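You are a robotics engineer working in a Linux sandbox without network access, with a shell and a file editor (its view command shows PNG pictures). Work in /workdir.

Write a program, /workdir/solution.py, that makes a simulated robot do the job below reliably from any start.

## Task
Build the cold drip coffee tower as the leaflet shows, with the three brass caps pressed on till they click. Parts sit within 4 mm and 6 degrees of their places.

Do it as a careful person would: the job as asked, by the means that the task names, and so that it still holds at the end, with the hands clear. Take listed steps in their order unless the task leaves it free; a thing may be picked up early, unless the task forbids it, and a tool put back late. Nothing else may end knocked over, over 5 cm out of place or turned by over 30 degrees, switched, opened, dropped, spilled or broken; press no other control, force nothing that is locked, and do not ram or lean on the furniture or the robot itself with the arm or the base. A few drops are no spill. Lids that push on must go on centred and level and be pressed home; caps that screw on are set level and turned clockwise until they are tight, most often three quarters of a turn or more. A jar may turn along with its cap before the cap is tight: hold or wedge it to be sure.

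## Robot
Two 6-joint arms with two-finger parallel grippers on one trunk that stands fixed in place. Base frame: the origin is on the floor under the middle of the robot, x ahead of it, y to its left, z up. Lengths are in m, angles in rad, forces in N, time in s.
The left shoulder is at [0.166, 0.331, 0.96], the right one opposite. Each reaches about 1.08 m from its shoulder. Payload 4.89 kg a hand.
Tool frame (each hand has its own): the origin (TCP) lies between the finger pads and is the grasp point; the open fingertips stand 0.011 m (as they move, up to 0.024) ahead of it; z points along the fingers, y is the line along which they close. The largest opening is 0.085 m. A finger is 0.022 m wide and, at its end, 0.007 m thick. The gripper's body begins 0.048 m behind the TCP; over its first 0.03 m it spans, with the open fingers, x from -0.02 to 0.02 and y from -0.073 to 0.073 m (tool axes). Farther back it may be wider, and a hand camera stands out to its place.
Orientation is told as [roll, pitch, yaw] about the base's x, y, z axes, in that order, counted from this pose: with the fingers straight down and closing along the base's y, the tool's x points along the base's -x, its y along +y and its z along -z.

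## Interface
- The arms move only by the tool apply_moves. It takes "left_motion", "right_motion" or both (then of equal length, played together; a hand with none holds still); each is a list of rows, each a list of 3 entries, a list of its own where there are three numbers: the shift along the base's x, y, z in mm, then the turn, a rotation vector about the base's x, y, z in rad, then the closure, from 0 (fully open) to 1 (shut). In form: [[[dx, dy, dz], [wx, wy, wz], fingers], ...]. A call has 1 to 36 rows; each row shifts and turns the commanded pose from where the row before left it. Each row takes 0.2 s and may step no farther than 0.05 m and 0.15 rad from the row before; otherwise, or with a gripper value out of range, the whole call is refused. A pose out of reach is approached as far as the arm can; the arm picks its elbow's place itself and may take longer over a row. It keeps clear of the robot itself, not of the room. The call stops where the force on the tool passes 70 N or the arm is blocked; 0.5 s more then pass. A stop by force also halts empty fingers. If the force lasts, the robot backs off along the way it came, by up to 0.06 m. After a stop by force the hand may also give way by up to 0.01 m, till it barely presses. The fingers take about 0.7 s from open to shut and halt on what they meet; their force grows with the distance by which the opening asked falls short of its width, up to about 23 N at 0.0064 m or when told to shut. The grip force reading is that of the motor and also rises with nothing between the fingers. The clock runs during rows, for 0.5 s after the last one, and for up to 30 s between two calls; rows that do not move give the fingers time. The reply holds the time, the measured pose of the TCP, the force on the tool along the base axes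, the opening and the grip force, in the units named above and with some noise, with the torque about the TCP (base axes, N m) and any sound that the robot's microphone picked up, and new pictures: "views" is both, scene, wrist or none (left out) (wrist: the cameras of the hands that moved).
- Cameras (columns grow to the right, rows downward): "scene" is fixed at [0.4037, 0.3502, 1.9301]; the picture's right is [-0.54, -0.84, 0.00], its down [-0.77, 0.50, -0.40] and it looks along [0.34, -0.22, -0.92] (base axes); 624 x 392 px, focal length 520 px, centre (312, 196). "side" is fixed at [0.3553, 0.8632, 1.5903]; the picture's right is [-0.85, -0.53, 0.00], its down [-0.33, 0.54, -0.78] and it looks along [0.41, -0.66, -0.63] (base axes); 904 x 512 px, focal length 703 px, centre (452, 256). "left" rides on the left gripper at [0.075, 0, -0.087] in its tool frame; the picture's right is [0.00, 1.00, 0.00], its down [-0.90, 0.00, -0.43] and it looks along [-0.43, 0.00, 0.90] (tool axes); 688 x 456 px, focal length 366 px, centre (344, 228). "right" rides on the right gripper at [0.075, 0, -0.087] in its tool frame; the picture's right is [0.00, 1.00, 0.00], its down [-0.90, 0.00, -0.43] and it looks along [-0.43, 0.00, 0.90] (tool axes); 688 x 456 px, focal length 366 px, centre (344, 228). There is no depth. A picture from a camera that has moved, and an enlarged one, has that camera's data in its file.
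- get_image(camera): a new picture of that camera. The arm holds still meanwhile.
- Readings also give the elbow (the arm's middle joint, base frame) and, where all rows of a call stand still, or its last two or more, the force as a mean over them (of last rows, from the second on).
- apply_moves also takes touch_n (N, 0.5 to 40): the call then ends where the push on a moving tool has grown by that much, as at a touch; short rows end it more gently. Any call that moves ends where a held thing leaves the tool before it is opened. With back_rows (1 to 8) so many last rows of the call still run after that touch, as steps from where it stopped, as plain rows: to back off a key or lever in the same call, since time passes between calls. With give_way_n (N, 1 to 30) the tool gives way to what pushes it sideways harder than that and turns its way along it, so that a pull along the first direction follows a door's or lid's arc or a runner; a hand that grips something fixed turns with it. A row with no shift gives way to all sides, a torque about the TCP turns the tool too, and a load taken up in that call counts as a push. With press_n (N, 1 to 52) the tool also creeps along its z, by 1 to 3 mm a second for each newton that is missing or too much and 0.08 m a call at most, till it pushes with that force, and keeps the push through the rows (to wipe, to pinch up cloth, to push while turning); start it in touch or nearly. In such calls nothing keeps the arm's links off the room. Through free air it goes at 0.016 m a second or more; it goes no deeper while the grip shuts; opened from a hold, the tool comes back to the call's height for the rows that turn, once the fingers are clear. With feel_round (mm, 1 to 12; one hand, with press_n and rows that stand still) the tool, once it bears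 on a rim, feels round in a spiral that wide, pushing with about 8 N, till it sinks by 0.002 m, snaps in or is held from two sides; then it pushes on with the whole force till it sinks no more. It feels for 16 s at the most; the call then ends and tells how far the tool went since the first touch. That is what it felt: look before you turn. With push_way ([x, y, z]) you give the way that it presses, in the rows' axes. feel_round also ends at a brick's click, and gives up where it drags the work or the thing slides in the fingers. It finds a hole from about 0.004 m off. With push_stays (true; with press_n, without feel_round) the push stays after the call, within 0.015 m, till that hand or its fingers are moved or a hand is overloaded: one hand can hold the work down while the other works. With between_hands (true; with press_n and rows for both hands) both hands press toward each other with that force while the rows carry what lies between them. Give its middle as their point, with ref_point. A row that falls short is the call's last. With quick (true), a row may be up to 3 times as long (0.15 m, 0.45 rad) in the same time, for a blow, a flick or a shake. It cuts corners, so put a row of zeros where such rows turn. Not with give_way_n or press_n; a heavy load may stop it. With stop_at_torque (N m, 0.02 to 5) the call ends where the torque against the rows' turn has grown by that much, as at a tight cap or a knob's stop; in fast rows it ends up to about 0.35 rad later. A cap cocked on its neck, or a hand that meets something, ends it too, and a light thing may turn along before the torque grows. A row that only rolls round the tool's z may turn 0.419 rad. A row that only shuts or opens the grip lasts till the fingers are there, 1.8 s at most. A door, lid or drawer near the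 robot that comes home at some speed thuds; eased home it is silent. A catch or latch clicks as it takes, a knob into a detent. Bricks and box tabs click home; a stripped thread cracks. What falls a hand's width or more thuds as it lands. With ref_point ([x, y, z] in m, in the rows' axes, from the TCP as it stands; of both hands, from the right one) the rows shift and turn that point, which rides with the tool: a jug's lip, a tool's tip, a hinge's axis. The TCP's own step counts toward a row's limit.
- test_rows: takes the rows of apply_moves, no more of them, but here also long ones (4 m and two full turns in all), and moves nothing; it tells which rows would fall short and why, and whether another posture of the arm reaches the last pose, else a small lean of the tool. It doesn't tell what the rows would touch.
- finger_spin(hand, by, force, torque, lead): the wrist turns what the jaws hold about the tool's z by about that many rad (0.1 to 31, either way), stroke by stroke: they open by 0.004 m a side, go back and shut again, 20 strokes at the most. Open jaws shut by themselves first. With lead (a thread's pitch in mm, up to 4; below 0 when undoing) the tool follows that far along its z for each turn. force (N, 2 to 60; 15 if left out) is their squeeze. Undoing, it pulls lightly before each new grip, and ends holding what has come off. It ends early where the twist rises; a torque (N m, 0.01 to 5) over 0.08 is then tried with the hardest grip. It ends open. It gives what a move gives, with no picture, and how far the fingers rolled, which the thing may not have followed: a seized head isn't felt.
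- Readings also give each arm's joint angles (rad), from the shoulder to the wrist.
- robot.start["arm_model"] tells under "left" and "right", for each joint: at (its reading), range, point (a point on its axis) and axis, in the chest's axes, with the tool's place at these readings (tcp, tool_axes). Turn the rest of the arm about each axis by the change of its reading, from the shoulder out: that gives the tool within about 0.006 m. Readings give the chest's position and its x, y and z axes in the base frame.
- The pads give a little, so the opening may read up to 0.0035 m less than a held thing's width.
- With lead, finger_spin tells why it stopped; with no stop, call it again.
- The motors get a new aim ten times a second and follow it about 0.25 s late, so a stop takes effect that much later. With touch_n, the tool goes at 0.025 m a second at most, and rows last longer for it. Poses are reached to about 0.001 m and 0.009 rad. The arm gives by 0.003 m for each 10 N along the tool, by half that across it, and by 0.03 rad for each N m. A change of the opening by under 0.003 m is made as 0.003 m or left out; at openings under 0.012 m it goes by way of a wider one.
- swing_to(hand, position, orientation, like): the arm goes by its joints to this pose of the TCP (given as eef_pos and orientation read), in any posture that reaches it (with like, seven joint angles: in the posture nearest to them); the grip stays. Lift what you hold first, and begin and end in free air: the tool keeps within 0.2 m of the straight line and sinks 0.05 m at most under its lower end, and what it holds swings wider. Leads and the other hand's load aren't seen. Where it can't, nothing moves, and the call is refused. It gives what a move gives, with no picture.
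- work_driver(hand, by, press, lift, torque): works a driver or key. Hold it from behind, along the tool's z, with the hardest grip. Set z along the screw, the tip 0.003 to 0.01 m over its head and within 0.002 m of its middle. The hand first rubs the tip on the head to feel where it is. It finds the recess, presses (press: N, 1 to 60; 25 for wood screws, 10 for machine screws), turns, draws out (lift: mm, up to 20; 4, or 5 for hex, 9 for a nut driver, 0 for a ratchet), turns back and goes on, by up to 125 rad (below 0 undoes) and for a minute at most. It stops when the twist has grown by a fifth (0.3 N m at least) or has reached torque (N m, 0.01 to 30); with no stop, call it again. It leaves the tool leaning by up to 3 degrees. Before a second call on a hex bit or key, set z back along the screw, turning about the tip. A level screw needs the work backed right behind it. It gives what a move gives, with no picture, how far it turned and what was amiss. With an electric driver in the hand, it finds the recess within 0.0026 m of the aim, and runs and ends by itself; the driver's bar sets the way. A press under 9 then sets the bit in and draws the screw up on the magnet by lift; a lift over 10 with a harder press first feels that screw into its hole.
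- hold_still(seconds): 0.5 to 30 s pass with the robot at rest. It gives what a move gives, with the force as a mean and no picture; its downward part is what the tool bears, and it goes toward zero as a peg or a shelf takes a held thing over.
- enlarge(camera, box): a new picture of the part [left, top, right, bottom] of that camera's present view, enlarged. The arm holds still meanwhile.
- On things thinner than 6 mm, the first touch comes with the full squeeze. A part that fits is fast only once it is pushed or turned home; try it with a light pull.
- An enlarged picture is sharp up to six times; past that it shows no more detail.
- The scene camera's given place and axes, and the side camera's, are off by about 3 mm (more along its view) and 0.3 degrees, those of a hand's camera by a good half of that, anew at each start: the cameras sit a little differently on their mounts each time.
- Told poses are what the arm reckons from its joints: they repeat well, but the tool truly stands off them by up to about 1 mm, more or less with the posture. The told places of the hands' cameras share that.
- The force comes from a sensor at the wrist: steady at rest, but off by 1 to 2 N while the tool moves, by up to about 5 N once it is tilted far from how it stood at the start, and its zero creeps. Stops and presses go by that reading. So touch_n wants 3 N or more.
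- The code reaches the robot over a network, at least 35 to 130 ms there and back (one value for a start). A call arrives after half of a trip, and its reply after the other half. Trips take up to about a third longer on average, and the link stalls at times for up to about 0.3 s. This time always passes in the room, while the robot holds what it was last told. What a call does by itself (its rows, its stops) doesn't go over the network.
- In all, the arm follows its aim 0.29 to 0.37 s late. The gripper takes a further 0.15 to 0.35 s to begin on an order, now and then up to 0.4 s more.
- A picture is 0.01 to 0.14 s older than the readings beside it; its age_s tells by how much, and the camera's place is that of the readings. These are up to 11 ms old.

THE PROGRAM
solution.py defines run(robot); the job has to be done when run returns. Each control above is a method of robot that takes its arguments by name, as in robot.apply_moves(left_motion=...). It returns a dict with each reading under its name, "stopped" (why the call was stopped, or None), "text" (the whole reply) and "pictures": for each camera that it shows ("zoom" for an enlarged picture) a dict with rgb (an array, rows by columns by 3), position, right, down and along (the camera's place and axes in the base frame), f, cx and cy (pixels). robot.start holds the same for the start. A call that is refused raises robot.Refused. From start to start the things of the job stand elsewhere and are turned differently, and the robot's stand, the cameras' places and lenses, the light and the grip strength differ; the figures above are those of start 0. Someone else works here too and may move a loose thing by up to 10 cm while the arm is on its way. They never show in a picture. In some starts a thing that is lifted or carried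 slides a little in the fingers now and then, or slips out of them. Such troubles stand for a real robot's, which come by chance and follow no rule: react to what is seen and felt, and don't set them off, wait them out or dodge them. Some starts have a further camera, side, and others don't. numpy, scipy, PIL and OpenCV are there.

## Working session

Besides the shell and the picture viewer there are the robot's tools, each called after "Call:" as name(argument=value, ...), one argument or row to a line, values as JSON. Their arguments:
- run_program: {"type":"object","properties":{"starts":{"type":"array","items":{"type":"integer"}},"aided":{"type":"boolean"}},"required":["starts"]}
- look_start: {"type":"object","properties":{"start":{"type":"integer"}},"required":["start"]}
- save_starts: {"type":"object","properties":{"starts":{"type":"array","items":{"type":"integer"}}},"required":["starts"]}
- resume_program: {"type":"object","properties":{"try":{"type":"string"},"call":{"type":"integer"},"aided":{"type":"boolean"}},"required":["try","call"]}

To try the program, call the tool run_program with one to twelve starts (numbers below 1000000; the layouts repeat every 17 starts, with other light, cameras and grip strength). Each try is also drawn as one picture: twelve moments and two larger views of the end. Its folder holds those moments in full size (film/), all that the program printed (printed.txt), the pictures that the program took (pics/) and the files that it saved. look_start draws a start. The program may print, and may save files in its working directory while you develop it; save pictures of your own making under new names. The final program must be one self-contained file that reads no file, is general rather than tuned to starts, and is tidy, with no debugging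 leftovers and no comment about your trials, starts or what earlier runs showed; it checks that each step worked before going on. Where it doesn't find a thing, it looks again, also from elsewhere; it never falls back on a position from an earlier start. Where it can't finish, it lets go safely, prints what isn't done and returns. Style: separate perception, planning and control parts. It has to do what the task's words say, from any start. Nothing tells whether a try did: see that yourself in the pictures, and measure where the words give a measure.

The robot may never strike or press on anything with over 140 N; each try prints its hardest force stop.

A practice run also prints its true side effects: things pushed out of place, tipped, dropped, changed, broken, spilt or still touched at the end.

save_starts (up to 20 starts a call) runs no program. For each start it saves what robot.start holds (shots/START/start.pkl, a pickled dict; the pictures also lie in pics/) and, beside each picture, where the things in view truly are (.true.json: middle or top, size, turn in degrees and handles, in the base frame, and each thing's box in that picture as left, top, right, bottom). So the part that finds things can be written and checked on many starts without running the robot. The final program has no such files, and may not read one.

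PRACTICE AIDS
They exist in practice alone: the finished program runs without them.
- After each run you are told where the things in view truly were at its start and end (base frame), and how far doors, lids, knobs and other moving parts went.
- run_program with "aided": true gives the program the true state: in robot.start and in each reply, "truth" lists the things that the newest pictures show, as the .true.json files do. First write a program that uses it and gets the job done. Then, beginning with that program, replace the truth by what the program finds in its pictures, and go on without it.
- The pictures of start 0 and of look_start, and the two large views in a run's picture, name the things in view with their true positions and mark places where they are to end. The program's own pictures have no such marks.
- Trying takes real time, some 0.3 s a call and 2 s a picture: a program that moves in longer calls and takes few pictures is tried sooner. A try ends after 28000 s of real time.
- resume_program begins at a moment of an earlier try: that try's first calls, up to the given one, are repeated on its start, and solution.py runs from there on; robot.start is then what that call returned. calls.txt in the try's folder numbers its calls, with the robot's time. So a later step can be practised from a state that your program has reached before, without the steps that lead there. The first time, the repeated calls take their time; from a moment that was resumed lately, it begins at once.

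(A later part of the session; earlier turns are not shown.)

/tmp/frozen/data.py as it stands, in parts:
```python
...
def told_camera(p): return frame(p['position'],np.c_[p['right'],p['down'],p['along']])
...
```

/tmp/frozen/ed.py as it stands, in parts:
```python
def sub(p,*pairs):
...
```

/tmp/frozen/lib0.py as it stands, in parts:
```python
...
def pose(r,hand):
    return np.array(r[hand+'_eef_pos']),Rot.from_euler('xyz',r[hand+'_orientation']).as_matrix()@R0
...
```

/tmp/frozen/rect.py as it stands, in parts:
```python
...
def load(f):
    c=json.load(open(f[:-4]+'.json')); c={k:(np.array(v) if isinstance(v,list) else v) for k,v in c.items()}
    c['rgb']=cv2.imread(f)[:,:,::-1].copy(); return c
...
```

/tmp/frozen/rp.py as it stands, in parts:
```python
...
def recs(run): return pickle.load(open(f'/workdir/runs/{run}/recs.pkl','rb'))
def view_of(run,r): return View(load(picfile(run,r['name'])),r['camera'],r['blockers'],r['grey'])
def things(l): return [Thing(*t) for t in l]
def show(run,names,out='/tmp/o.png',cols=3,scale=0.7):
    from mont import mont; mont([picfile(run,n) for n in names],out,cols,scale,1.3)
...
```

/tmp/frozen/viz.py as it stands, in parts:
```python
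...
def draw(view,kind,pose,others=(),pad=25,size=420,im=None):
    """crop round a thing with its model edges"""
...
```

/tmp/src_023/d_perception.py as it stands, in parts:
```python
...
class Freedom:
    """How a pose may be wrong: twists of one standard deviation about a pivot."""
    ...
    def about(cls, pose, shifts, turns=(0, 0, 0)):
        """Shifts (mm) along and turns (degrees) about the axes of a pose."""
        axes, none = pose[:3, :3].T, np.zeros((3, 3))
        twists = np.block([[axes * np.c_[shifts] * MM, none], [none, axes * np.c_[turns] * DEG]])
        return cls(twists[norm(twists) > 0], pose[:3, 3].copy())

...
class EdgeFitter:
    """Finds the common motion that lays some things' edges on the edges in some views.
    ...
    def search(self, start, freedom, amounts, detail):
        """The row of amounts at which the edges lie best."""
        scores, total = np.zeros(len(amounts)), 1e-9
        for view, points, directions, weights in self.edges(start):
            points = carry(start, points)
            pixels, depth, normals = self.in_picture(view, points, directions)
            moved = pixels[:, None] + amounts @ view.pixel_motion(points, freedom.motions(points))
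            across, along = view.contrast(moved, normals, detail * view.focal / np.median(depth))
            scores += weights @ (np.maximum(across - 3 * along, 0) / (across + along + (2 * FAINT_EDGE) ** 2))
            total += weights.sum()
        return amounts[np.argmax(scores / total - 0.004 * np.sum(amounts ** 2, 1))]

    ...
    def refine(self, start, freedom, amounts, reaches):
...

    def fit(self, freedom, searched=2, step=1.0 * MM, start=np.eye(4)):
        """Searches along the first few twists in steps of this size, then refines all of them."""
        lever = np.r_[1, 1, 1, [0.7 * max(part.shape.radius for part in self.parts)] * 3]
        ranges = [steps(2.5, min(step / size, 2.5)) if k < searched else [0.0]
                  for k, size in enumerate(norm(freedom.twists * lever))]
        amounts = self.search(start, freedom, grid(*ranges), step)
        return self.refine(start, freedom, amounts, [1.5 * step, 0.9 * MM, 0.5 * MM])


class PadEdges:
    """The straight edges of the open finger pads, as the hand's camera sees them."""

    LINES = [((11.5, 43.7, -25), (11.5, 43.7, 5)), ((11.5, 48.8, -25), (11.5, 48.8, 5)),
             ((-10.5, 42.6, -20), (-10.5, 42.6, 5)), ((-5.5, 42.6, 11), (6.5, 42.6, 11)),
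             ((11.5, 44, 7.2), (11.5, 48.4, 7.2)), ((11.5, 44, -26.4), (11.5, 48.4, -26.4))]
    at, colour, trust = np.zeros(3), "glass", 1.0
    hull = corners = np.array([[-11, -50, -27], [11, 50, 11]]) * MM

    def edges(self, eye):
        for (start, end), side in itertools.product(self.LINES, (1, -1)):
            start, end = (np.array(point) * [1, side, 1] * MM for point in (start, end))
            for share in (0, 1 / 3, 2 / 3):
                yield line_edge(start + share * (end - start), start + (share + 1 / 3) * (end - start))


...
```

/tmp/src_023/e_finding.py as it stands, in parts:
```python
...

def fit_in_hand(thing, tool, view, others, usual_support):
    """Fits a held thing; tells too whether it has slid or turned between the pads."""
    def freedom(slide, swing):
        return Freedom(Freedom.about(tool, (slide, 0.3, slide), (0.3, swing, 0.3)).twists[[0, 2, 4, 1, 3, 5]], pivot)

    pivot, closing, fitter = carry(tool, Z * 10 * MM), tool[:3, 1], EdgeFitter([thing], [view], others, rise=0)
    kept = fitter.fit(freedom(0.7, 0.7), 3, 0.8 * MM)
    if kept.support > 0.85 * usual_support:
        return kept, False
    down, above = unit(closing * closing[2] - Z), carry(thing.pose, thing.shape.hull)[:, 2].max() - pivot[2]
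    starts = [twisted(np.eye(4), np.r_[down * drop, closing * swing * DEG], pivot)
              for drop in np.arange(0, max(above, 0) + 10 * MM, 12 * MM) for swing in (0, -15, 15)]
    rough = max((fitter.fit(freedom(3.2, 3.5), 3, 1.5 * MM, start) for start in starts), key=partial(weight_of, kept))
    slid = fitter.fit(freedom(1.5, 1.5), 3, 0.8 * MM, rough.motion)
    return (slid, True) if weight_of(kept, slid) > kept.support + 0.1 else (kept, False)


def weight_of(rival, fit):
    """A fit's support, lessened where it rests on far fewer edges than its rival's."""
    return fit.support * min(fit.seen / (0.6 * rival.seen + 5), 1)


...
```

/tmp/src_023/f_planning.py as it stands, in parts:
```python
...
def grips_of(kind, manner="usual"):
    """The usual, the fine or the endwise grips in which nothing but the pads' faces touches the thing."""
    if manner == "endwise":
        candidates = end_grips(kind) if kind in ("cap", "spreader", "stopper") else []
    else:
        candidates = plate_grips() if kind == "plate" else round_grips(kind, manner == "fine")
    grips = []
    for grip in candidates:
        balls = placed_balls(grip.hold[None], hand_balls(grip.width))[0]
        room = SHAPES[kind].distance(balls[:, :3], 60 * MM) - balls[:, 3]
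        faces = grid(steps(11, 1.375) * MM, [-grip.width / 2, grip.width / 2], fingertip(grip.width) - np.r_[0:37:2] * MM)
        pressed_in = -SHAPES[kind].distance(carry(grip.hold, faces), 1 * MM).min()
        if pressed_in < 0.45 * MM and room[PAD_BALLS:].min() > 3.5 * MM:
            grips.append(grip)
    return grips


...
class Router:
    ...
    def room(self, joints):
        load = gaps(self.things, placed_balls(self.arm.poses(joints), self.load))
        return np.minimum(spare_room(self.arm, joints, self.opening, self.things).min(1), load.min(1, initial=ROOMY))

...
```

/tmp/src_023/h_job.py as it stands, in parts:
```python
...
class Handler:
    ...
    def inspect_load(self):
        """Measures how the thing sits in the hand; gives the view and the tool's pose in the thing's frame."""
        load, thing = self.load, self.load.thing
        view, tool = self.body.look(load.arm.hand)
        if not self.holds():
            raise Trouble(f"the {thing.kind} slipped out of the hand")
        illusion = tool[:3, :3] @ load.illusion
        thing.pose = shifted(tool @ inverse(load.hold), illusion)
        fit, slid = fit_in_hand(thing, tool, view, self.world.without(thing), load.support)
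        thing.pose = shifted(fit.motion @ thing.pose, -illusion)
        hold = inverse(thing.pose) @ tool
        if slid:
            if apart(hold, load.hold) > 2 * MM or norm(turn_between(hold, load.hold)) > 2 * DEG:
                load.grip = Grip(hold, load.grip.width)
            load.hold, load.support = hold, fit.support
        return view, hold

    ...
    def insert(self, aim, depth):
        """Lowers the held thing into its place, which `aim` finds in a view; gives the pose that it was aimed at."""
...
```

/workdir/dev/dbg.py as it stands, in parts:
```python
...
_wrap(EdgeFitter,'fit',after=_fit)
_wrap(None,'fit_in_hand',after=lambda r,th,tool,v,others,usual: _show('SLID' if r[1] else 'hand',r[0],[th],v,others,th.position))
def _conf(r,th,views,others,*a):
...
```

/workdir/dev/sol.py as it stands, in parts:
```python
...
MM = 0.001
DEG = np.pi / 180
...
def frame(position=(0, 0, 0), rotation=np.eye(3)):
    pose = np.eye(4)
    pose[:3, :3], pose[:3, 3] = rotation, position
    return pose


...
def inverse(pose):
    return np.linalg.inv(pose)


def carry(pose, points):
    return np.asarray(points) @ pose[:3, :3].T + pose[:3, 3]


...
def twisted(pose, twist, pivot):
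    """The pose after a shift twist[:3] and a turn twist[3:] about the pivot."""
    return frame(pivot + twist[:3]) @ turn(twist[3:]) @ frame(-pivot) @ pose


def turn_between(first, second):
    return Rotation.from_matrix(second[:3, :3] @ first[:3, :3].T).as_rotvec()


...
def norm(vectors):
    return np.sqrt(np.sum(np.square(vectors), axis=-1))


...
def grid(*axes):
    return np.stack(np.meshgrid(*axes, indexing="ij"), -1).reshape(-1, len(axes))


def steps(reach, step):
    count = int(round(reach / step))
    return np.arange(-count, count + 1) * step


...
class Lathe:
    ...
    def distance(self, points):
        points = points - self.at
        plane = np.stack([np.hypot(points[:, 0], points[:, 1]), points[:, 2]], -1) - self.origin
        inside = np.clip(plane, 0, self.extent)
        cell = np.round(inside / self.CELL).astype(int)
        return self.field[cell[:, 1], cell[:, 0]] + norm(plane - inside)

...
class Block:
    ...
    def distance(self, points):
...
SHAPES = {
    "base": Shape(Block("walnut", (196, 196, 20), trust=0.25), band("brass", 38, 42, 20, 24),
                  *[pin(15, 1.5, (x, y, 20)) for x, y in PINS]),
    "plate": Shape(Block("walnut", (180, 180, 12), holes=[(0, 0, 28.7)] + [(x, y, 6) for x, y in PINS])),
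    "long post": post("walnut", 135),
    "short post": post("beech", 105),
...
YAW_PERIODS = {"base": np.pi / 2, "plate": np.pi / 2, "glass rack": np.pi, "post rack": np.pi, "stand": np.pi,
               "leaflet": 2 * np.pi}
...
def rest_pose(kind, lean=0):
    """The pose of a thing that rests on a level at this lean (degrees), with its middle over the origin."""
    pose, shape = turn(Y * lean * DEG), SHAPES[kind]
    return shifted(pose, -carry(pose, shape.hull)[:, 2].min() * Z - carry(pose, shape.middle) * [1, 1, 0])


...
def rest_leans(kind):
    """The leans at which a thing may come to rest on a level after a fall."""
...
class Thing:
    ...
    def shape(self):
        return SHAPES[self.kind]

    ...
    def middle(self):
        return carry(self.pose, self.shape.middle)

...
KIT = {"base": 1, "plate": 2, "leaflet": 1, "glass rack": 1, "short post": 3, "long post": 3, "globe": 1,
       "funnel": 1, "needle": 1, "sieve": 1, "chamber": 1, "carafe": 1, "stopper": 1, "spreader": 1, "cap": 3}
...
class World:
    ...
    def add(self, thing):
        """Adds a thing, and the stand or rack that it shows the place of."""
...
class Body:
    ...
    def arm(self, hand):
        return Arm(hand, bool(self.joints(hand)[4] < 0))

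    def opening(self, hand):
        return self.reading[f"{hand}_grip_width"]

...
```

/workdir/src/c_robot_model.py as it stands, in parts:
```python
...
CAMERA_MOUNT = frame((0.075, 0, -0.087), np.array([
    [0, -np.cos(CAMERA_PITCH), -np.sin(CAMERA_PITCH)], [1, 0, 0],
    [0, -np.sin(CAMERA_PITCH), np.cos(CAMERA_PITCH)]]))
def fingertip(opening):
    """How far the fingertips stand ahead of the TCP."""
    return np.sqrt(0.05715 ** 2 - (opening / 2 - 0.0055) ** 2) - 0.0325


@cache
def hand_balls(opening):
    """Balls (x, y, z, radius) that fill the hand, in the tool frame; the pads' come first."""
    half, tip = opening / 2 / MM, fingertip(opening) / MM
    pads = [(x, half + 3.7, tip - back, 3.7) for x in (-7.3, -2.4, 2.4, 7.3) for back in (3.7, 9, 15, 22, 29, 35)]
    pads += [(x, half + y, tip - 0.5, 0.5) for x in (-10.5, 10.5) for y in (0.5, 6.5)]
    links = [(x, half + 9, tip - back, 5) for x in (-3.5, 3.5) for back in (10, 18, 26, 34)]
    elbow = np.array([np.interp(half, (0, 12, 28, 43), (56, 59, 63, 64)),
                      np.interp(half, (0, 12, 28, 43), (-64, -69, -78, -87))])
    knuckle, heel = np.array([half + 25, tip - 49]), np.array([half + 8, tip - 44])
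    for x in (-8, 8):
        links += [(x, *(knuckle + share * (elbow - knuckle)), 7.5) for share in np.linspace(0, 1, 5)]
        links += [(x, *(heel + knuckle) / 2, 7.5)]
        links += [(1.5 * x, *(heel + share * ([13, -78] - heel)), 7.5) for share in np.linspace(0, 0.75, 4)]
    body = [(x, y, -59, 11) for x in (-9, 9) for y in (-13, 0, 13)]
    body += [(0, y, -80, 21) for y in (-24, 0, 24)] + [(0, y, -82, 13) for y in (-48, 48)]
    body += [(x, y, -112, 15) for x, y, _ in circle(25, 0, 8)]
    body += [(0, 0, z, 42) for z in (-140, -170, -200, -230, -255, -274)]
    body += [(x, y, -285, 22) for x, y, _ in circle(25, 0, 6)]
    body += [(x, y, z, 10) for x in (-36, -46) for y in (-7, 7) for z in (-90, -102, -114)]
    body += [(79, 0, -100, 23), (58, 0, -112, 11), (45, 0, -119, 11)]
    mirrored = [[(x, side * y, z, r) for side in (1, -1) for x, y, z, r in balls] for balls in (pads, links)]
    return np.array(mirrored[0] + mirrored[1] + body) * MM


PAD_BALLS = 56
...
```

```bash
cd /workdir; python - <<'E'
import sys; sys.path.insert(0,'dev')
from ed import sub
sub('src/c_robot_model.py',
('''@cache
def hand_balls''','''def pad_gap(thing, tool, opening):
    """The gap between a thing and the nearer pad's face; below zero where it is pressed in."""
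    faces = grid(steps(11, 1.375) * MM, [-opening / 2, opening / 2], fingertip(opening) - np.r_[0:37:2] * MM)
    return thing.shape.distance(carry(inverse(thing.pose) @ tool, faces), 5 * MM).min()


@cache
def hand_balls'''))
sub('src/f_planning.py',
(('''        faces = grid(steps(11''','''            grips.append(grip)'''),
'''        if room[PAD_BALLS:].min() > 3.5 * MM and pad_gap(Thing(kind, np.eye(4)), grip.hold, grip.width) > -0.45 * MM:
'''))
sub('src/d_perception.py',
('''        """The row of amounts at which the edges lie best."""''','''        """The best score of the edges at any row of amounts, and that row."""'''),
('''        return amounts[np.argmax(scores / total - 0.004 * np.sum(amounts ** 2, 1))]''',
'''        best = np.argmax(scores / total - 0.004 * np.sum(amounts ** 2, 1))
        return np.atleast_1d(scores)[best] / (total + 20), amounts[best]'''.replace('np.atleast_1d(scores)','scores')),
(('''    def fit(self, freedom, searched=2''','''

class PadEdges'''),
'''    def trials(self, freedom, searched, step):
        """Rows of amounts along the first few twists, in steps of this size."""
        lever = np.r_[1, 1, 1, [0.7 * max(part.shape.radius for part in self.parts)] * 3]
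        return grid(*[steps(2.5, min(step / size, 2.5)) if k < searched else [0.0]
                      for k, size in enumerate(norm(freedom.twists * lever))])

    def fit(self, freedom, searched=2, step=1.0 * MM, start=np.eye(4)):
        """Searches along the first few twists, then refines all of them."""
        _, amounts = self.search(start, freedom, self.trials(freedom, searched, step), step)
        return self.refine(start, freedom, amounts, [1.5 * step, 0.9 * MM, 0.5 * MM])
'''))
sub('src/e_finding.py',
(('''def fit_in_hand(''','''def weight_of'''),
'''def slides(thing, tool, opening):
    """The motions by which a held thing may have slid down and swung round, and still be what parts the pads."""
    pivot, closing, lengthwise = carry(tool, Z * 10 * MM), tool[:3, 1], thing.pose[:3, 2]
    if abs(lengthwise @ closing) > 0.7:
        lengthwise = tool[:3, 2]
    length = 20 * MM if thing.kind == "plate" else max(thing.shape.high[2], 20 * MM)
    for along, across, swing in grid(steps(length, 11 * MM), steps(11 * MM, 11 * MM), steps(90, 15) * DEG):
        shift = along * lengthwise + across * np.cross(closing, lengthwise)
        motion = twisted(np.eye(4), np.r_[0, 0, 0, closing * swing], pivot) @ frame(shift)
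        moved = thing.moved(motion)
        if moved.middle[2] < thing.middle[2] + 8 * MM and abs(pad_gap(moved, tool, opening) + 1 * MM) < 2 * MM:
            yield motion


def fit_in_hand(thing, tool, opening, view, others, usual_support):
    """Fits a held thing; tells too whether it has slid or turned between the pads."""
    def freedom(slide, swing):
        twists = Freedom.about(tool, (slide, 0.3, slide), (0.3, swing, 0.3)).twists
        return Freedom(twists[[0, 2, 4, 1, 3, 5]], carry(tool, Z * 10 * MM))

    fitter, wide = EdgeFitter([thing], [view], others, rise=0), freedom(3.2, 3.5)
    kept = fitter.fit(freedom(0.7, 0.7), 3, 0.8 * MM)
    if kept.support > 0.85 * usual_support:
        return kept, False
    trials = fitter.trials(wide, 3, 2.5 * MM)
    starts = sorted(slides(thing, tool, opening), key=lambda start: -fitter.search(start, wide, trials, 2.5 * MM)[0])
    fits = [fitter.fit(wide, 3, 1.5 * MM, start) for start in [np.eye(4)] + starts[:12]]
    slid = fitter.fit(freedom(1.5, 1.5), 3, 0.8 * MM, max(fits, key=partial(weight_of, kept)).motion)
    return (slid, True) if weight_of(kept, slid) > kept.support + 0.1 else (kept, False)


'''))
sub('src/h_job.py',('fit_in_hand(thing, tool, view, self','fit_in_hand(thing, tool, self.body.opening(load.arm.hand), view, self'))
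sub('dev/dbg.py',('lambda r,th,tool,v,others,usual:','lambda r,th,tool,o,v,others,usual:'))
E
python dev/build.py dev/dbg.py; cat > /tmp/t62.py <<'E'
import sys,time,re; sys.path.insert(0,'/workdir/dev')
from rp import *
np.set_printoptions(precision=1,suppress=True,linewidth=170)
cases=[('023_start17','left45',.74),('023_start17','left35',.96),('020_start8','left30',.81),('021_start1','right33',.75),('021_start10','left56',.94),('021_start3','left9',.56),('021_start4','left14',.8),('021_start5','left60',.75),('022_start14','left45',.74),('022_start5','left50',.8),('023_start19','right30',.86),('023_start19','right36',.27),('023_start19','right41',.84),('023_start21','right9',.53),('023_start23','left56',.84),('023_start27','left60',.73),('023_start24','right42',.91)]
ims=[]
for run,name,usual in cases:
    r=[r for r in recs(run) if r['name']==name and r['tag'] in('SLID','hand')][0]; v=view_of(run,r); th=things(r['parts'])[0]; O=things(r['others'])
    tool=told_camera(v.picture)@inverse(CAMERA_MOUNT); c=v.blockers[:48,:3].mean(0); 
    op=2*(np.abs(carry(inverse(tool),v.blockers[:48,:3])[:,1]).mean()-3.7*MM)
    tool[:3,3]+=c-carry(tool,hand_balls(round(op,3))[:48,:3].mean(0))
    t=time.time(); n=len(list(slides(th,tool,op))); t1=time.time(); f,s=fit_in_hand(th,tool,op,v,O,usual); q=th.moved(f.motion)
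    print(run,name,th.kind,'op %.0f'%(op/MM),n,'%.1f %.1fs'%(t1-t,time.time()-t1),s,'sup %.2f n %d'%(f.support,f.seen),(q.position-th.position)/MM,'w %.1f'%(norm(turn_between(np.eye(4),f.motion))/DEG),'gap %.1f'%(pad_gap(q,tool,op)/MM))
    ims.append(cv2.resize(draw(v,th.kind,q.pose,O),(400,400)))
ims+=[ims[0]*0]*(-len(ims)%5)
cv2.imwrite('/tmp/o.png',np.vstack([np.hstack(ims[k:k+5]) for k in range(0,len(ims),5)])[...,::-1])
E
python /tmp/t62.py
```

```text
023_start17 left45 short post op 10 98 0.1 1.2s True sup 0.61 n 97 [-94.3  27.6 -18.8] w 42.3 gap -0.5
023_start17 left35 plate op 61 55 0.0 0.6s True sup 0.90 n 52 [-0.1 -0.7 -0.9] w 1.0 gap -1.9
020_start8 left30 spreader op 16 30 0.0 0.5s False sup 0.59 n 91 [ 0.4 -0.   0.6] w 0.0 gap 0.0
021_start1 right33 spreader op 16 33 0.0 0.5s False sup 0.52 n 106 [ 0.  -0.   0.3] w 0.0 gap 0.0
021_start10 left56 plate op 61 42 0.0 0.4s True sup 0.93 n 59 [ 0.4  0.2 -7. ] w 0.9 gap -2.3
021_start3 left9 carafe op 52 36 0.1 1.2s True sup 0.58 n 267 [ 0.7  0.1 -4. ] w 0.9 gap -0.5
021_start4 left14 long post op 23 203 0.2 1.9s True sup 0.75 n 139 [ 0.  -0.1 -8.8] w 0.1 gap -0.2
021_start5 left60 plate op 62 55 0.0 0.5s True sup 0.49 n 60 [ 0.3 -1.1 -1. ] w 14.9 gap -1.6
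022_start14 left45 short post op 22 246 0.2 2.3s True sup 0.72 n 113 [-3.4  0.4 -2.7] w 2.4 gap -0.5
022_start5 left50 short post op 22 244 0.2 2.5s True sup 0.82 n 112 [-1.8  0.1 -3.2] w 1.1 gap -0.8
023_start19 right30 spreader op 15 31 0.0 0.6s True sup 0.83 n 79 [0.5 0.1 3.1] w 1.9 gap -0.5
023_start19 right36 cap op 22 80 0.0 0.6s True sup 0.75 n 38 [-10.6  -0.1  -7.9] w 76.8 gap 0.0
023_start19 right41 cap op 21 53 0.0 0.6s False sup 0.60 n 48 [ 0.2  0.1 -0.8] w 0.1 gap -0.5
023_start21 right9 funnel op 56 44 0.0 1.0s False sup 0.44 n 199 [ 0.3 -0.   0.1] w 0.4 gap -0.2
023_start23 left56 cap op 22 77 0.0 0.7s True sup 0.66 n 73 [ 0.1 -0.  -3.3] w 1.4 gap -0.5
023_start27 left60 cap op 22 79 0.0 0.7s True sup 0.58 n 38 [-3.6  0.6  0.7] w 9.6 gap 0.0
023_start24 right42 plate op 61 36 0.0 0.6s True sup 0.79 n 61 [ 0.9 -0.3 -7.2] w 0.3 gap -2.4
```

View /tmp/o.png

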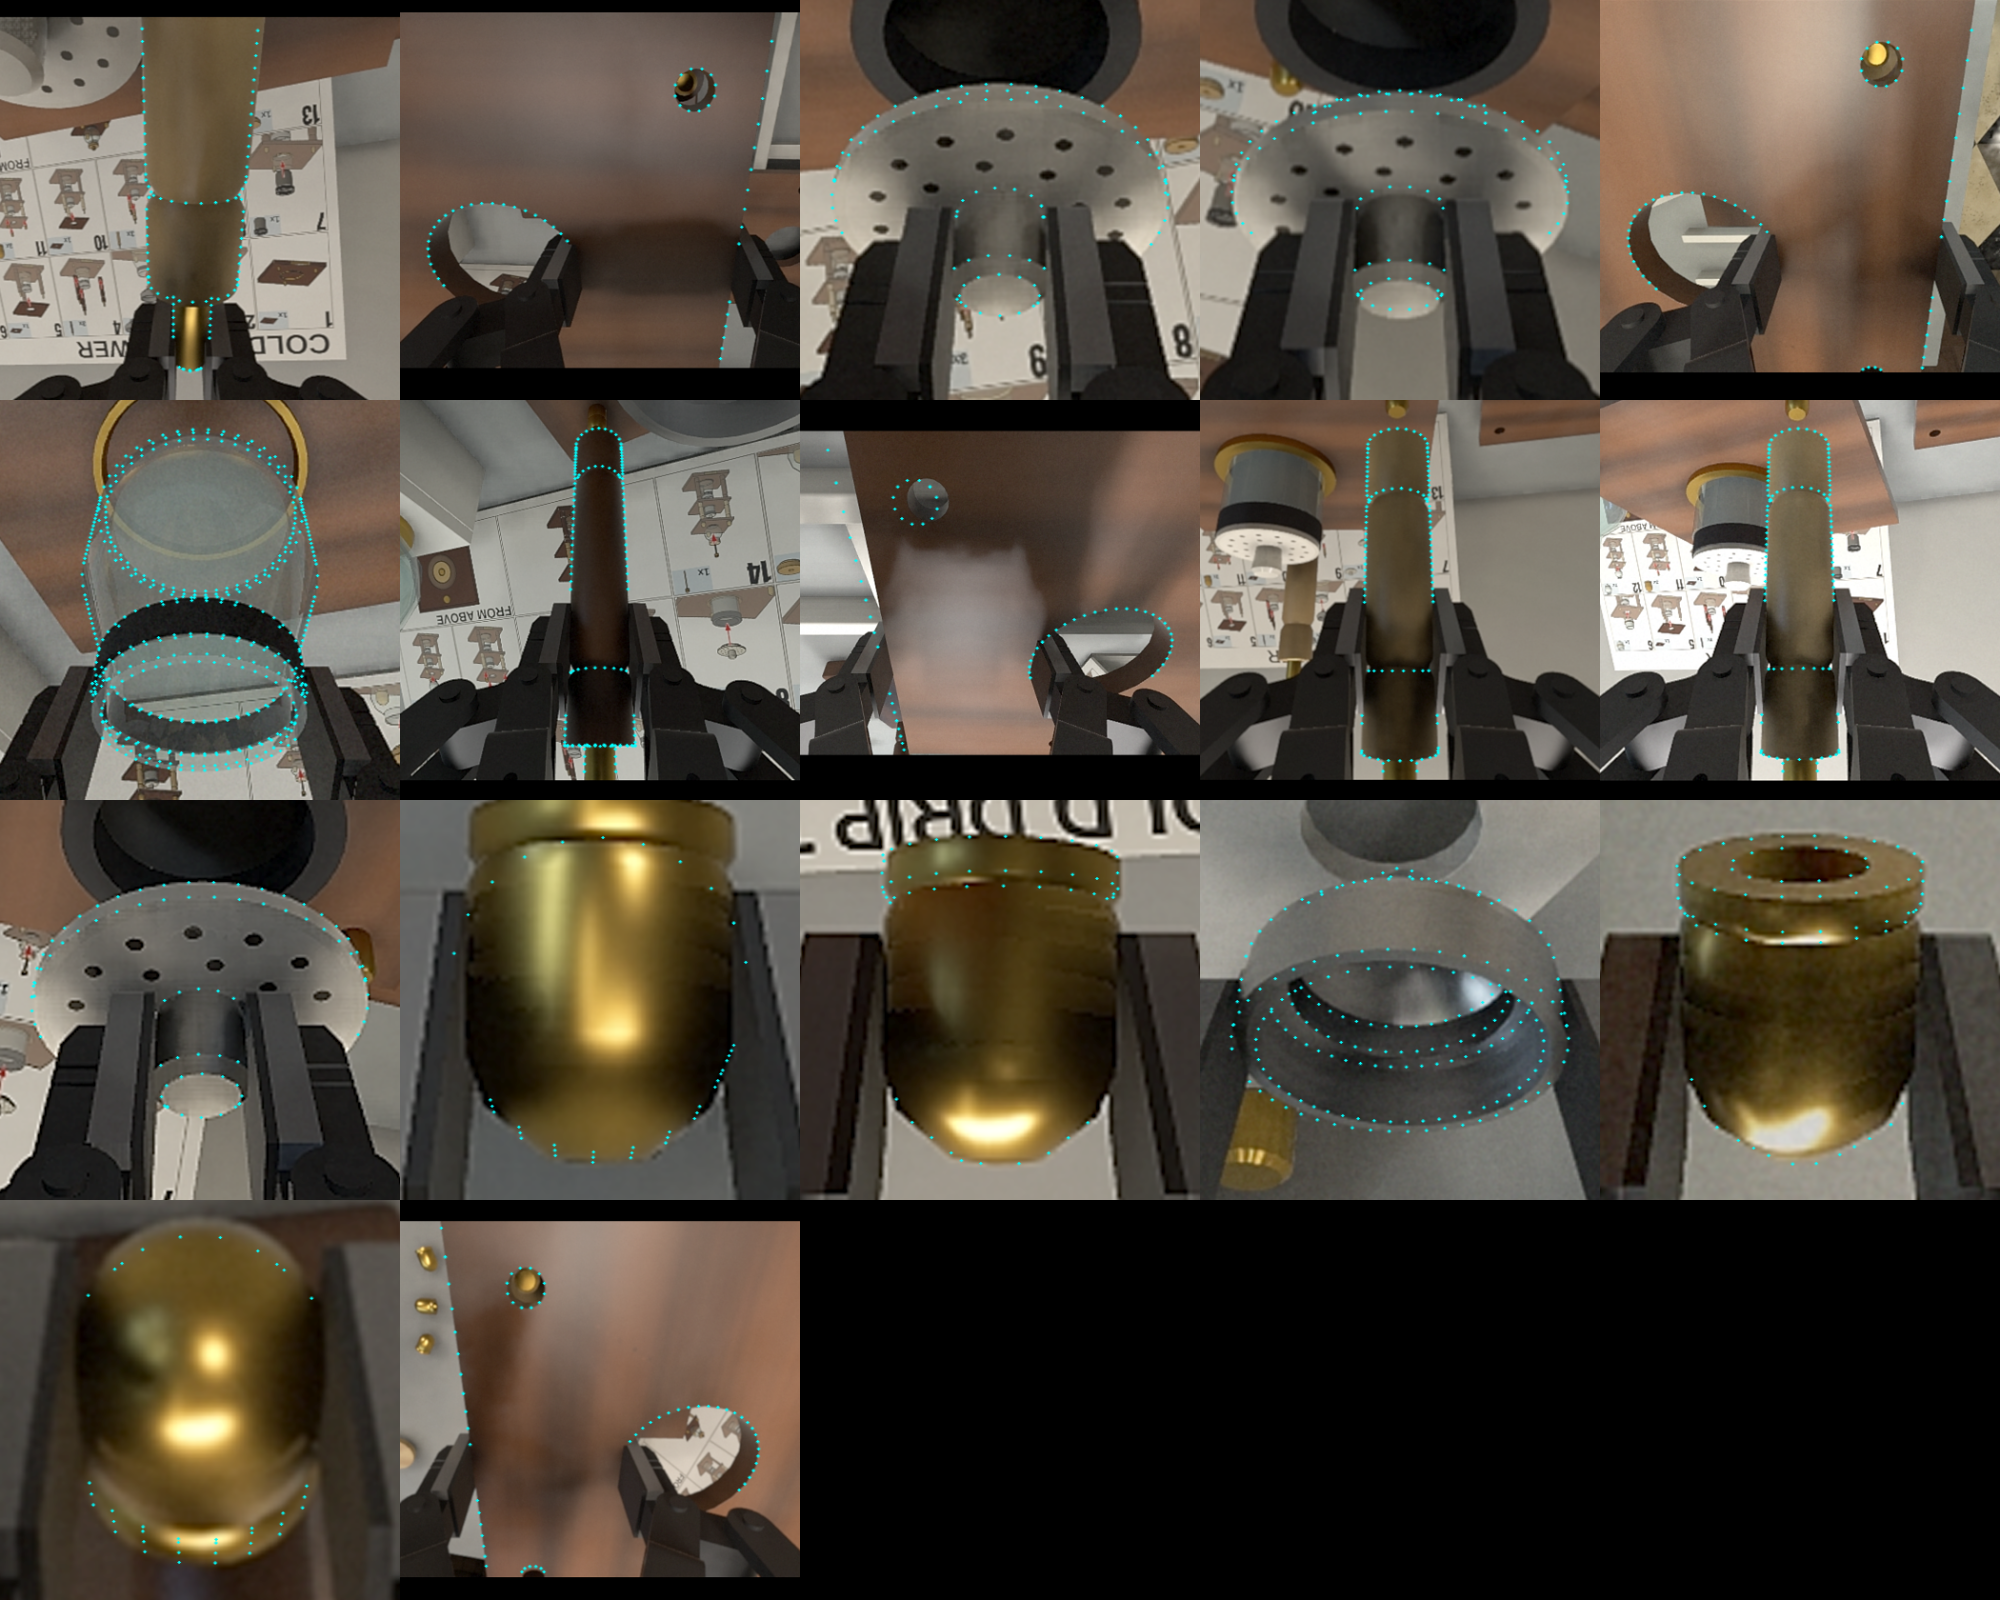

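```bash
cd /workdir; grep -n "right35" -B4 -A32 runs/023_start19/log.txt | cut -c1-200; grep -n "left60" -B6 -A8 runs/021_start5/log.txt | cut -c1-200
```

```text
223-      pre c0.90 right33 cap 1 d [ 3.1 -0.8  0. ] w0.0 sup 0.28 n 0 lean 172.0 
224-      grasp right34 cap 1 d [-0.1  0.4  0. ] w0.0 sup 0.27 n 69 lean 172.0 
225-    shut #284 21.8 36.5
226-      fit_illusion right34 cap 1 d [-0.4  0.3 -0.1] w0.0 sup 0.27 n 70 lean 172.0 
227:      hand right35 cap 1 d [-0.3  0.   1.3] w0.1 sup 0.23 n 35 lean 172.1 
228-      SLID right36 cap 1 d [-2.3 -0.1  0.1] w1.5 sup 0.21 n 37 lean 88.9 
229-    #293 t=789 {'touch_n': 5} | stopped in row 8 (right hand): touch {} F [0.4, 0.2, -2.1] z 769.9
230-    lowered to 2.0 lateral [0.9 0.2]
231-      verify right37 cap 1 d [1.  1.3 0. ] w0.8 sup 0.36 n 93 lean 90.0 
232-STEP cap 0 #296 t=794 real=1417 cpu=125
233-  plan cap [ 661.  -178.7  751. ] l76/h20/5.8
234-      pre c0.92 left57 cap 1 d [ 2.3 -0.2 -0. ] w178.0 sup 0.65 n 0 lean 90.0 
235-STEP cap 0 #300 t=809 real=1436 cpu=126
236-  plan cap [ 663.3 -178.9  751. ] r52/h28/4.8
237-      pre c0.97 right38 cap 1 d [ 0.2  0.1 -0. ] w3.7 sup 0.78 n 0 lean 90.0 
238-      grasp right39 cap 1 d [-0.   0.2  0. ] w1.2 sup 0.79 n 68 lean 90.0 
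239-    shut #307 21.8 36.2
240-      fit_illusion right39 cap 1 d [-0.2  0.  -1.7] w0.0 sup 0.84 n 68 lean 90.0 
241-      hand right40 cap 1 d [-0.2  0.2 -0.2] w0.1 sup 0.76 n 50 lean 90.1 
242-      hand right41 cap 1 d [ 0.2  0.1 -0.8] w0.1 sup 0.60 n 48 lean 0.2 
243-      fit_bearers right41 plate 4 d [0.5 0.4 0. ] w0.0 sup 0.86 n 127 lean 0.0 
244-      fit_bearers right41 short post 1 d [ 0.1 -0.2  0. ] w0.0 sup 0.74 n 39 lean 0.0 
245-    #314 t=855 {'touch_n': 5} | stopped in row 18 (right hand): touch {} F [-0.6, -0.5, 3.3] z 1055.2
246-    lowered to 1.7 lateral [-1.1  0.2]
247-    #315 t=860 {'touch_n': 18} | stopped in row 22 (right hand): touch {'heard': 'snap'} F [-0.9, -0.7, 3.2] z 1053.3
248-      verify right42 cap 1 d [ 1.1 -0.9  0. ] w0.0 sup 0.79 n 73 lean 0.0 
249-STEP cap 2 #318 t=865 real=1571 cpu=131
250-  plan cap [664.8   9.3 751. ] rE/h14/4.3+l68/h22/5.0
251-      pre c0.97 right43 cap 1 d [ 0.2  0.3 -0. ] w3.5 sup 0.65 n 0 lean 90.0 
252-      grasp right44 cap 1 d [-0.1  0.6  0. ] w3.9 sup 0.63 n 69 lean 90.0 
253-    shut #325 26.599999999999998 35.6
254-      fit_illusion right44 cap 1 d [ 0.3 -0.6 -0.8] w0.0 sup 0.65 n 68 lean 90.0 
255-      hand right45 cap 1 d [ 0.5  0.1 -0.4] w0.1 sup 0.62 n 55 lean 89.6 
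256-      hand right46 cap 1 d [-0.4  0.  -0.1] w0.1 sup 0.70 n 55 lean 89.8 
257-    #334 t=907 {'touch_n': 5} | stopped in row 10 (right hand): touch {} F [0.5, -0.1, 0.9] z 769.1
258-    lowered to -0.2 lateral [ 0.3 -0.2]
259-      verify right47 cap 1 d [0.6 1.2 0. ] w0.2 sup 0.69 n 74 lean 90.0 
194-      verify left57 sieve 1 d [ 1.  -1.2  0. ] w0.0 sup 0.87 n 99 lean 0.0 err [ 1.3 -1.1  0. ] tilt 0
195-      verify left57 chamber 1 d [ 1.  -0.6  0. ] w0.0 sup 0.86 n 103 lean 0.0 err [ 0.5 -0.1  0. ] tilt 0
196-      pre c0.93 left58 plate 1 d [ 0.1 -0.7  0. ] w0.0 sup 0.87 n 0 lean 0.0 err [ 0.8 -0.3  0. ] tilt 0
197-      grasp left59 plate 1 d [-0.2 -0.6  0. ] w0.1 sup 0.63 n 100 lean 0.0 err [ 0.6 -0.9  0. ] tilt 0
198-    shut #251 63.7 23.7
199-      fit_illusion left59 plate 1 d [-0.2  0.6  0.3] w0.0 sup 0.75 n 100 lean 0.0 err [ 0.4 -0.3  0.3] tilt 0
200:      SLID left60 plate 1 d [ 0.3 -1.1 -1. ] w14.9 sup 0.49 n 60 lean 15.3 err [-1.5  1.3  1.7] tilt 14
201-  !! #253 the plate can't be put there as it is held
202-      hand left61 plate 1 d [ 0.5 -0.4 -0.3] w0.3 sup 0.52 n 60 lean 0.2 err [-1.2  0.4  2. ] tilt 2
203-    #258 t=559 {'touch_n': 5} | stopped in row 6 (left hand): touch {} F [0.4, 0.0, -1.1] z 780.8
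204-    lowered to 3.9 lateral [-0.7  0. ]
205-      verify left62 plate 1 d [ 1.6 -0.6  0. ] w0.7 sup 0.83 n 194 lean 0.0 err [ 0. -1.  0.] tilt 0
206-STEP upper plate #261 t=564 real=927 cpu=32
207-  plan plate [963. 269. 771.] l24/h11/4.1
208-  look [870.7  49.  997.5] 24 ('left63', array([ 799.8,   91.2, 1221.2])) {}
```

```bash
cd /workdir; python - <<'E'
import sys; sys.path.insert(0,'dev')
from rp import *
for kind in KIT:
    if kind in YAW_PERIODS: continue
    shape=SHAPES[kind]; out=[]
    for share in (0.3,0.4,0.5,0.6,0.7):
        h=np.array([carry(rest_pose(kind, lean), share * shape.high * Z)[2] for lean in range(181)])/MM
        hh=np.r_[h[:0:-1],h,h[-2::-1]]; o=[]
        for l in np.flatnonzero(h==ndimage.minimum_filter1d(h,3)):
            def bar(d):
                k=180+l; m=hh[k]
                while 0<k+d<len(hh)-1 and hh[k+d]>=hh[180+l]-1e-6: k+=d; m=max(m,hh[k])
                return m-hh[180+l]
            o.append('%d(%.1f)'%(l,min(bar(1),bar(-1))))
        out.append(' '.join(o))
    print(kind,rest_leans(kind),'\n    '+' | '.join(out))
show('023_start18',['right24','right25','right26','right27'],cols=2,scale=1.2)
E
grep -h "tilt [1-9]" runs/02[0-3]*/log.txt | grep sight | awk '{print $2,$3,$NF}' | sort | uniq -c | sort -k2 | head -40
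```

```text
short post [90, 0, 180] 
    0(1.6) 90(80.9) 180(0.0) | 0(1.2) 90(67.8) 180(0.1) | 0(1.0) 90(55.5) 180(0.1) | 0(0.8) 90(68.5) 180(0.1) | 0(0.7) 90(81.6) 180(0.1)
long post [90, 0, 180] 
    0(1.3) 90(101.9) 180(0.0) | 0(1.0) 90(85.7) 180(0.0) | 0(0.8) 90(70.3) 180(0.1) | 0(0.7) 90(86.4) 180(0.1) | 0(0.6) 90(102.5) 180(0.1)
globe [79, 70, 106, 62, 116, 44, 0, 180] 
    0(0.3) 44(59.5) 61(0.0) 180(4.1) | 0(0.3) 62(41.0) 69(0.0) 180(4.8) | 0(0.2) 70(25.3) 180(5.6) | 0(0.2) 79(28.6) 106(1.2) 180(6.9) | 0(0.1) 116(5.2) 180(48.9)
funnel [90, 48, 0, 180] 
    0(1.0) 48(27.9) 180(11.6) | 0(0.8) 48(22.5) 180(12.9) | 0(0.6) 48(17.3) 180(14.4) | 0(0.5) 48(12.5) 180(16.2) | 0(0.4) 49(8.0) 90(0.1) 180(18.5)
needle [86, 0, 180] 
    0(0.0) 86(76.2) 180(0.4) | 0(0.0) 86(63.8) 180(0.5) | 0(0.0) 86(51.5) 180(0.5) | 0(0.0) 86(61.8) 180(0.7) | 0(0.0) 86(72.5) 180(0.9)
sieve [84, 0, 180] 
    0(33.0) 84(3.9) 180(8.2) | 0(21.8) 84(7.6) 180(9.4) | 0(7.0) 84(15.6) 180(10.8) | 0(6.0) 85(10.6) 180(18.4) | 0(5.3) 85(6.3) 180(30.1)
chamber [90, 75, 102, 43, 0, 180] 
    0(0.4) 42(41.5) 180(6.4) | 0(0.3) 42(28.5) 74(0.2) 180(7.3) | 0(0.3) 43(0.8) 75(17.0) 180(8.5) | 0(0.2) 43(0.0) 75(8.6) 90(0.1) 102(0.5) 180(16.2) | 0(0.2) 102(4.5) 180(32.2)
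carafe [90, 102, 0, 180] 
    0(38.5) 90(6.5) 180(5.7) | 0(23.0) 90(0.1) 101(11.4) 180(6.6) | 0(12.3) 102(19.0) 180(7.7) | 0(10.6) 102(27.3) 180(9.2) | 0(9.3) 102(5.2) 180(42.1)
stopper [90, 0, 180] 
    0(25.8) 180(18.2) | 0(23.2) 90(0.0) 180(19.4) | 0(20.7) 90(0.1) 180(20.7) | 0(18.3) 90(0.3) 180(22.1) | 0(16.4) 90(0.4) 180(24.0)
spreader [145, 0, 180] 
    0(19.6) 90(0.0) 145(0.7) 180(9.6) | 0(17.2) 145(0.4) 180(12.2) | 0(15.1) 145(0.2) 180(15.1) | 0(13.2) 145(0.0) 180(18.2) | 0(11.5) 180(21.5)
cap [90, 112, 143, 0, 172] 
    0(11.2) 90(2.8) 172(0.0) | 0(4.5) 90(5.8) 172(0.0) | 0(3.8) 90(6.8) 111(0.0) 143(0.1) 172(0.1) | 0(3.3) 90(0.1) 112(0.4) 143(9.4) 172(0.2) | 0(2.9) 112(0.0) 143(0.2) 172(14.2)
```

View /tmp/o.png

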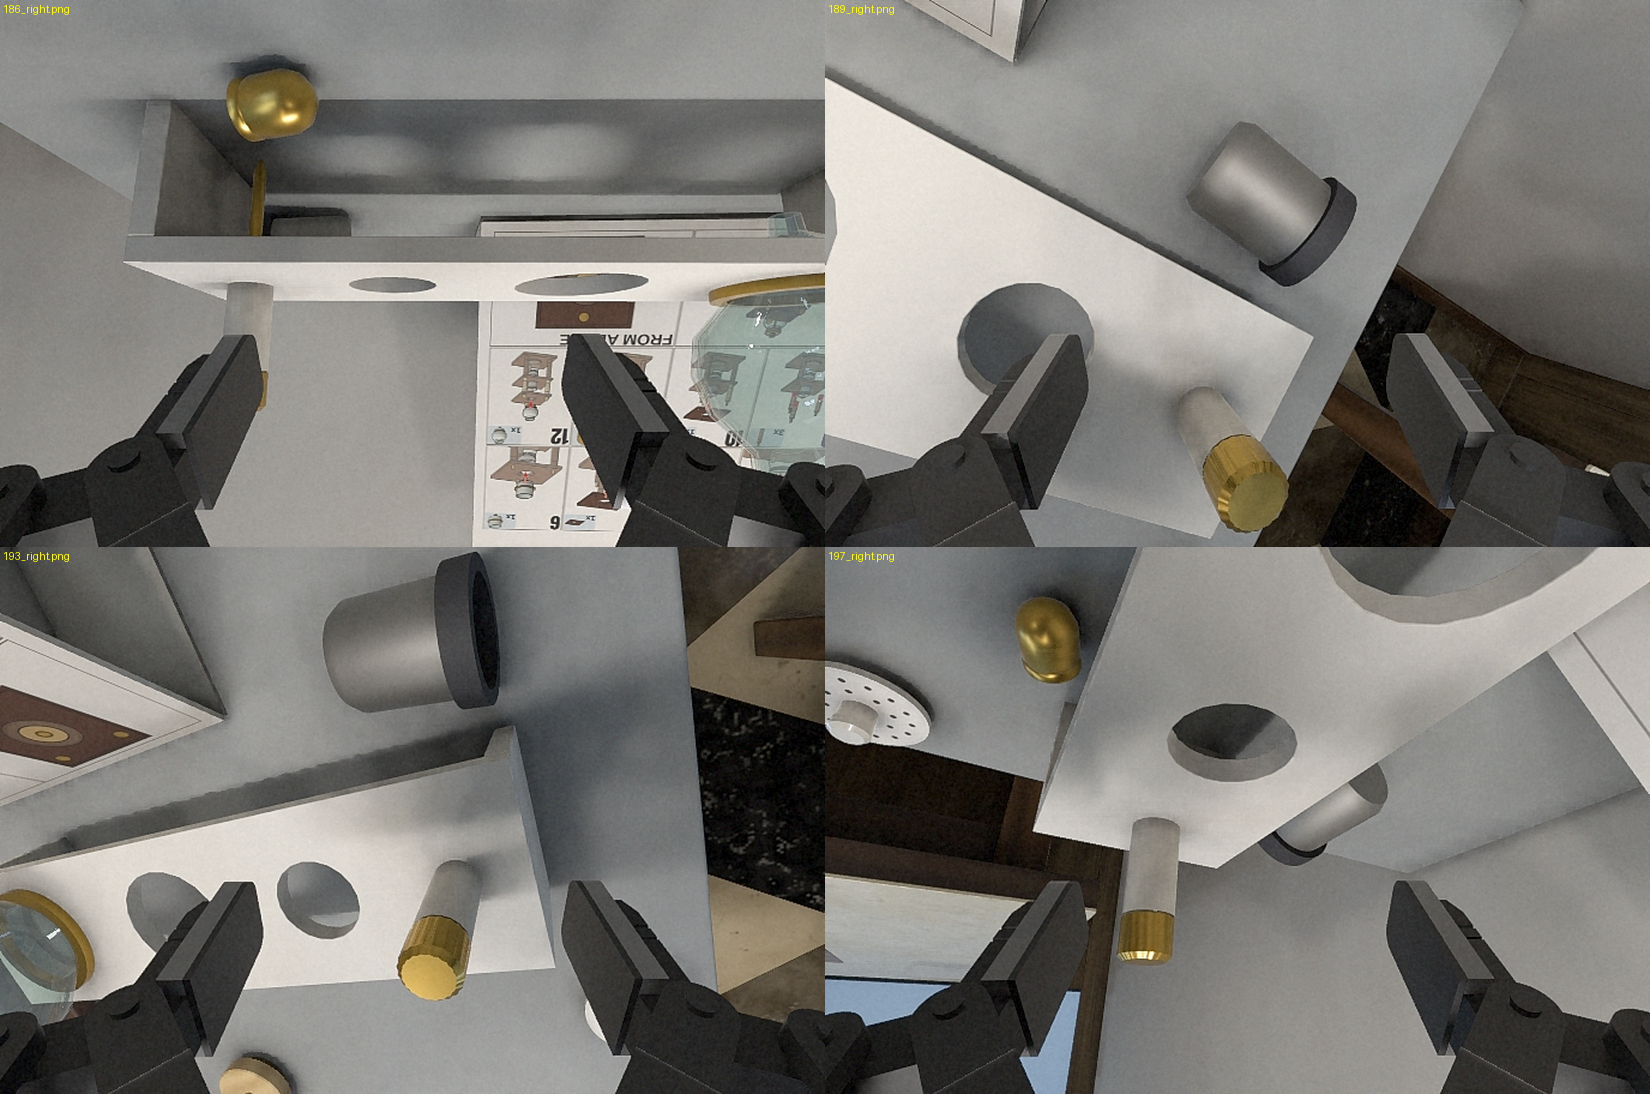

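```bash
cd /workdir; for f in runs/02[0-3]*/log.txt; do grep -n "left the tool" $f | while IFS=: read n rest; do echo "$f $(head -$n $f | grep STEP | tail -1 | cut -c1-24) | $(echo $rest | cut -c1-150)"; done; done; python - <<'E'
import sys; sys.path.insert(0,'dev')
from rp import *
seen=set()
for run in ('021_start3','022_start3','022_start14','021_start10'):
    for r in recs(run):
        T=r['truth']; T=T['things'] if isinstance(T,dict) else T or []
        for t in T:
            if t['tilt']>30 and (run,t['name']) not in seen and t['foot_top_z'][0]<0.745 and 'leaf' not in t['name']: seen.add((run,t['name'])); print(run,t)
print(set(t['name'] for r in recs('022_start5') for t in (r['truth']['things'] if isinstance(r['truth'],dict) else r['truth'] or [])))
E
```

```text
runs/021_start10/log.txt STEP cap 1 #265 t=580 re | #274 t=601 {} | stopped in row 5 (left hand): the held thing left the tool {} F [-0.1, 0.9, -1.3] z 805.4
runs/021_start10/log.txt STEP cap 1 #265 t=580 re | !! #274 the left hand didn't arrive (stopped in row 5 (left hand): the held thing left the tool; the commanded pose is now the measured one)
runs/021_start10/log.txt STEP stopper #332 t=744  | #341 t=766 {} | stopped in row 5 (left hand): the held thing left the tool {} F [0.1, 0.9, -0.4] z 805.0
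runs/021_start10/log.txt STEP stopper #332 t=744  | !! #341 the left hand didn't arrive (stopped in row 5 (left hand): the held thing left the tool; the commanded pose is now the measured one)
runs/021_start3/log.txt STEP long post 0 #68 t=1 | #77 t=171 {} | stopped in row 7 (left hand): the held thing left the tool {'heard': 'thud'} F [1.1, 1.2, -0.4] z 1057.4
runs/021_start3/log.txt STEP long post 0 #68 t=1 | !! #77 the left hand didn't arrive (stopped in row 7 (left hand): the held thing left the tool; the commanded pose is now the measured one)
runs/021_start5/log.txt STEP cap 2 #317 t=684 re | #327 t=703 {} | stopped in row 4 (left hand): the held thing left the tool {} F [1.9, 0.3, -0.4] z 871.8
runs/021_start5/log.txt STEP cap 2 #317 t=684 re | !! #327 the left hand didn't arrive (stopped in row 4 (left hand): the held thing left the tool; the commanded pose is now the measured one)
runs/022_start14/log.txt STEP stopper #322 t=854  | #333 t=886 {} | stopped in row 18 (left hand): the held thing left the tool {'heard': 'thud'} F [-1.6, 0.4, -2.8] z 1086.2
runs/022_start14/log.txt STEP stopper #322 t=854  | !! #333 the left hand didn't arrive (stopped in row 18 (left hand): the held thing left the tool; the commanded pose is now the measured one)
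runs/022_start3/log.txt STEP cap 0 #273 t=680 re | #282 t=705 {} | stopped in row 13 (right hand): the held thing left the tool {} F [-0.7, 0.8, -0.5] z 784.2
runs/022_start3/log.txt STEP cap 0 #273 t=680 re | !! #282 the right hand didn't arrive (stopped in row 13 (right hand): the held thing left the tool; the commanded pose is now the measured one)
runs/022_start3/log.txt STEP cap 1 #309 t=775 re | #319 t=803 {} | stopped in row 19 (right hand): the held thing left the tool {} F [-0.2, -1.2, -0.2] z 796.2
runs/022_start3/log.txt STEP cap 1 #309 t=775 re | !! #319 the right hand didn't arrive (stopped in row 19 (right hand): the held thing left the tool; the commanded pose is now the measured one)
runs/022_start5/log.txt STEP needle #351 t=868 r | #362 t=897 {} | stopped in row 26 (right hand): the held thing left the tool {'heard': 'thud'} F [1.6, 3.0, 0.2] z 1201.2
runs/022_start5/log.txt STEP needle #351 t=868 r | !! #362 the right hand didn't arrive (stopped in row 26 (right hand): the held thing left the tool; the commanded pose is now the measured one)
runs/023_start18/log.txt STEP sieve #132 t=350 re | #142 t=370 {} | stopped in row 5 (right hand): the held thing left the tool {} F [-0.3, -1.0, -0.6] z 896.0
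runs/023_start18/log.txt STEP sieve #132 t=350 re | !! #142 the right hand didn't arrive (stopped in row 5 (right hand): the held thing left the tool; the commanded pose is now the measured one)
runs/023_start19/log.txt STEP chamber #115 t=307  | #126 t=333 {} | stopped in row 6 (right hand): the held thing left the tool {} F [-0.2, -0.2, 0.7] z 942.4
runs/023_start19/log.txt STEP chamber #115 t=307  | !! #126 the right hand didn't arrive (stopped in row 6 (right hand): the held thing left the tool; the commanded pose is now the measured one)
runs/023_start19/log.txt STEP cap 0 #254 t=681 re | #264 t=708 {} | stopped in row 6 (left hand): the held thing left the tool {} F [0.1, 0.2, 0.3] z 786.9
runs/023_start19/log.txt STEP cap 0 #254 t=681 re | !! #264 the left hand didn't arrive (stopped in row 6 (left hand): the held thing left the tool; the commanded pose is now the measured one)
runs/023_start24/log.txt STEP cap 2 #250 t=620 re | #261 t=651 {} | stopped in row 6 (left hand): the held thing left the tool {} F [0.6, 0.5, 0.0] z 821.6
runs/023_start24/log.txt STEP cap 2 #250 t=620 re | !! #261 the left hand didn't arrive (stopped in row 6 (left hand): the held thing left the tool; the commanded pose is now the measured one)
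runs/023_start25/log.txt STEP sieve #133 t=339 re | #141 t=356 {} | stopped in row 5 (right hand): the held thing left the tool {} F [0.1, 0.0, -0.6] z 865.0
runs/023_start25/log.txt STEP sieve #133 t=339 re | !! #141 the right hand didn't arrive (stopped in row 5 (right hand): the held thing left the tool; the commanded pose is now the measured one)
{'short post', 'globe stopper', 'tower base', 'drip funnel', 'drip spreader', 'filter sieve', 'water globe', 'long post', 'tower plate', 'coffee chamber', 'carafe'}
```

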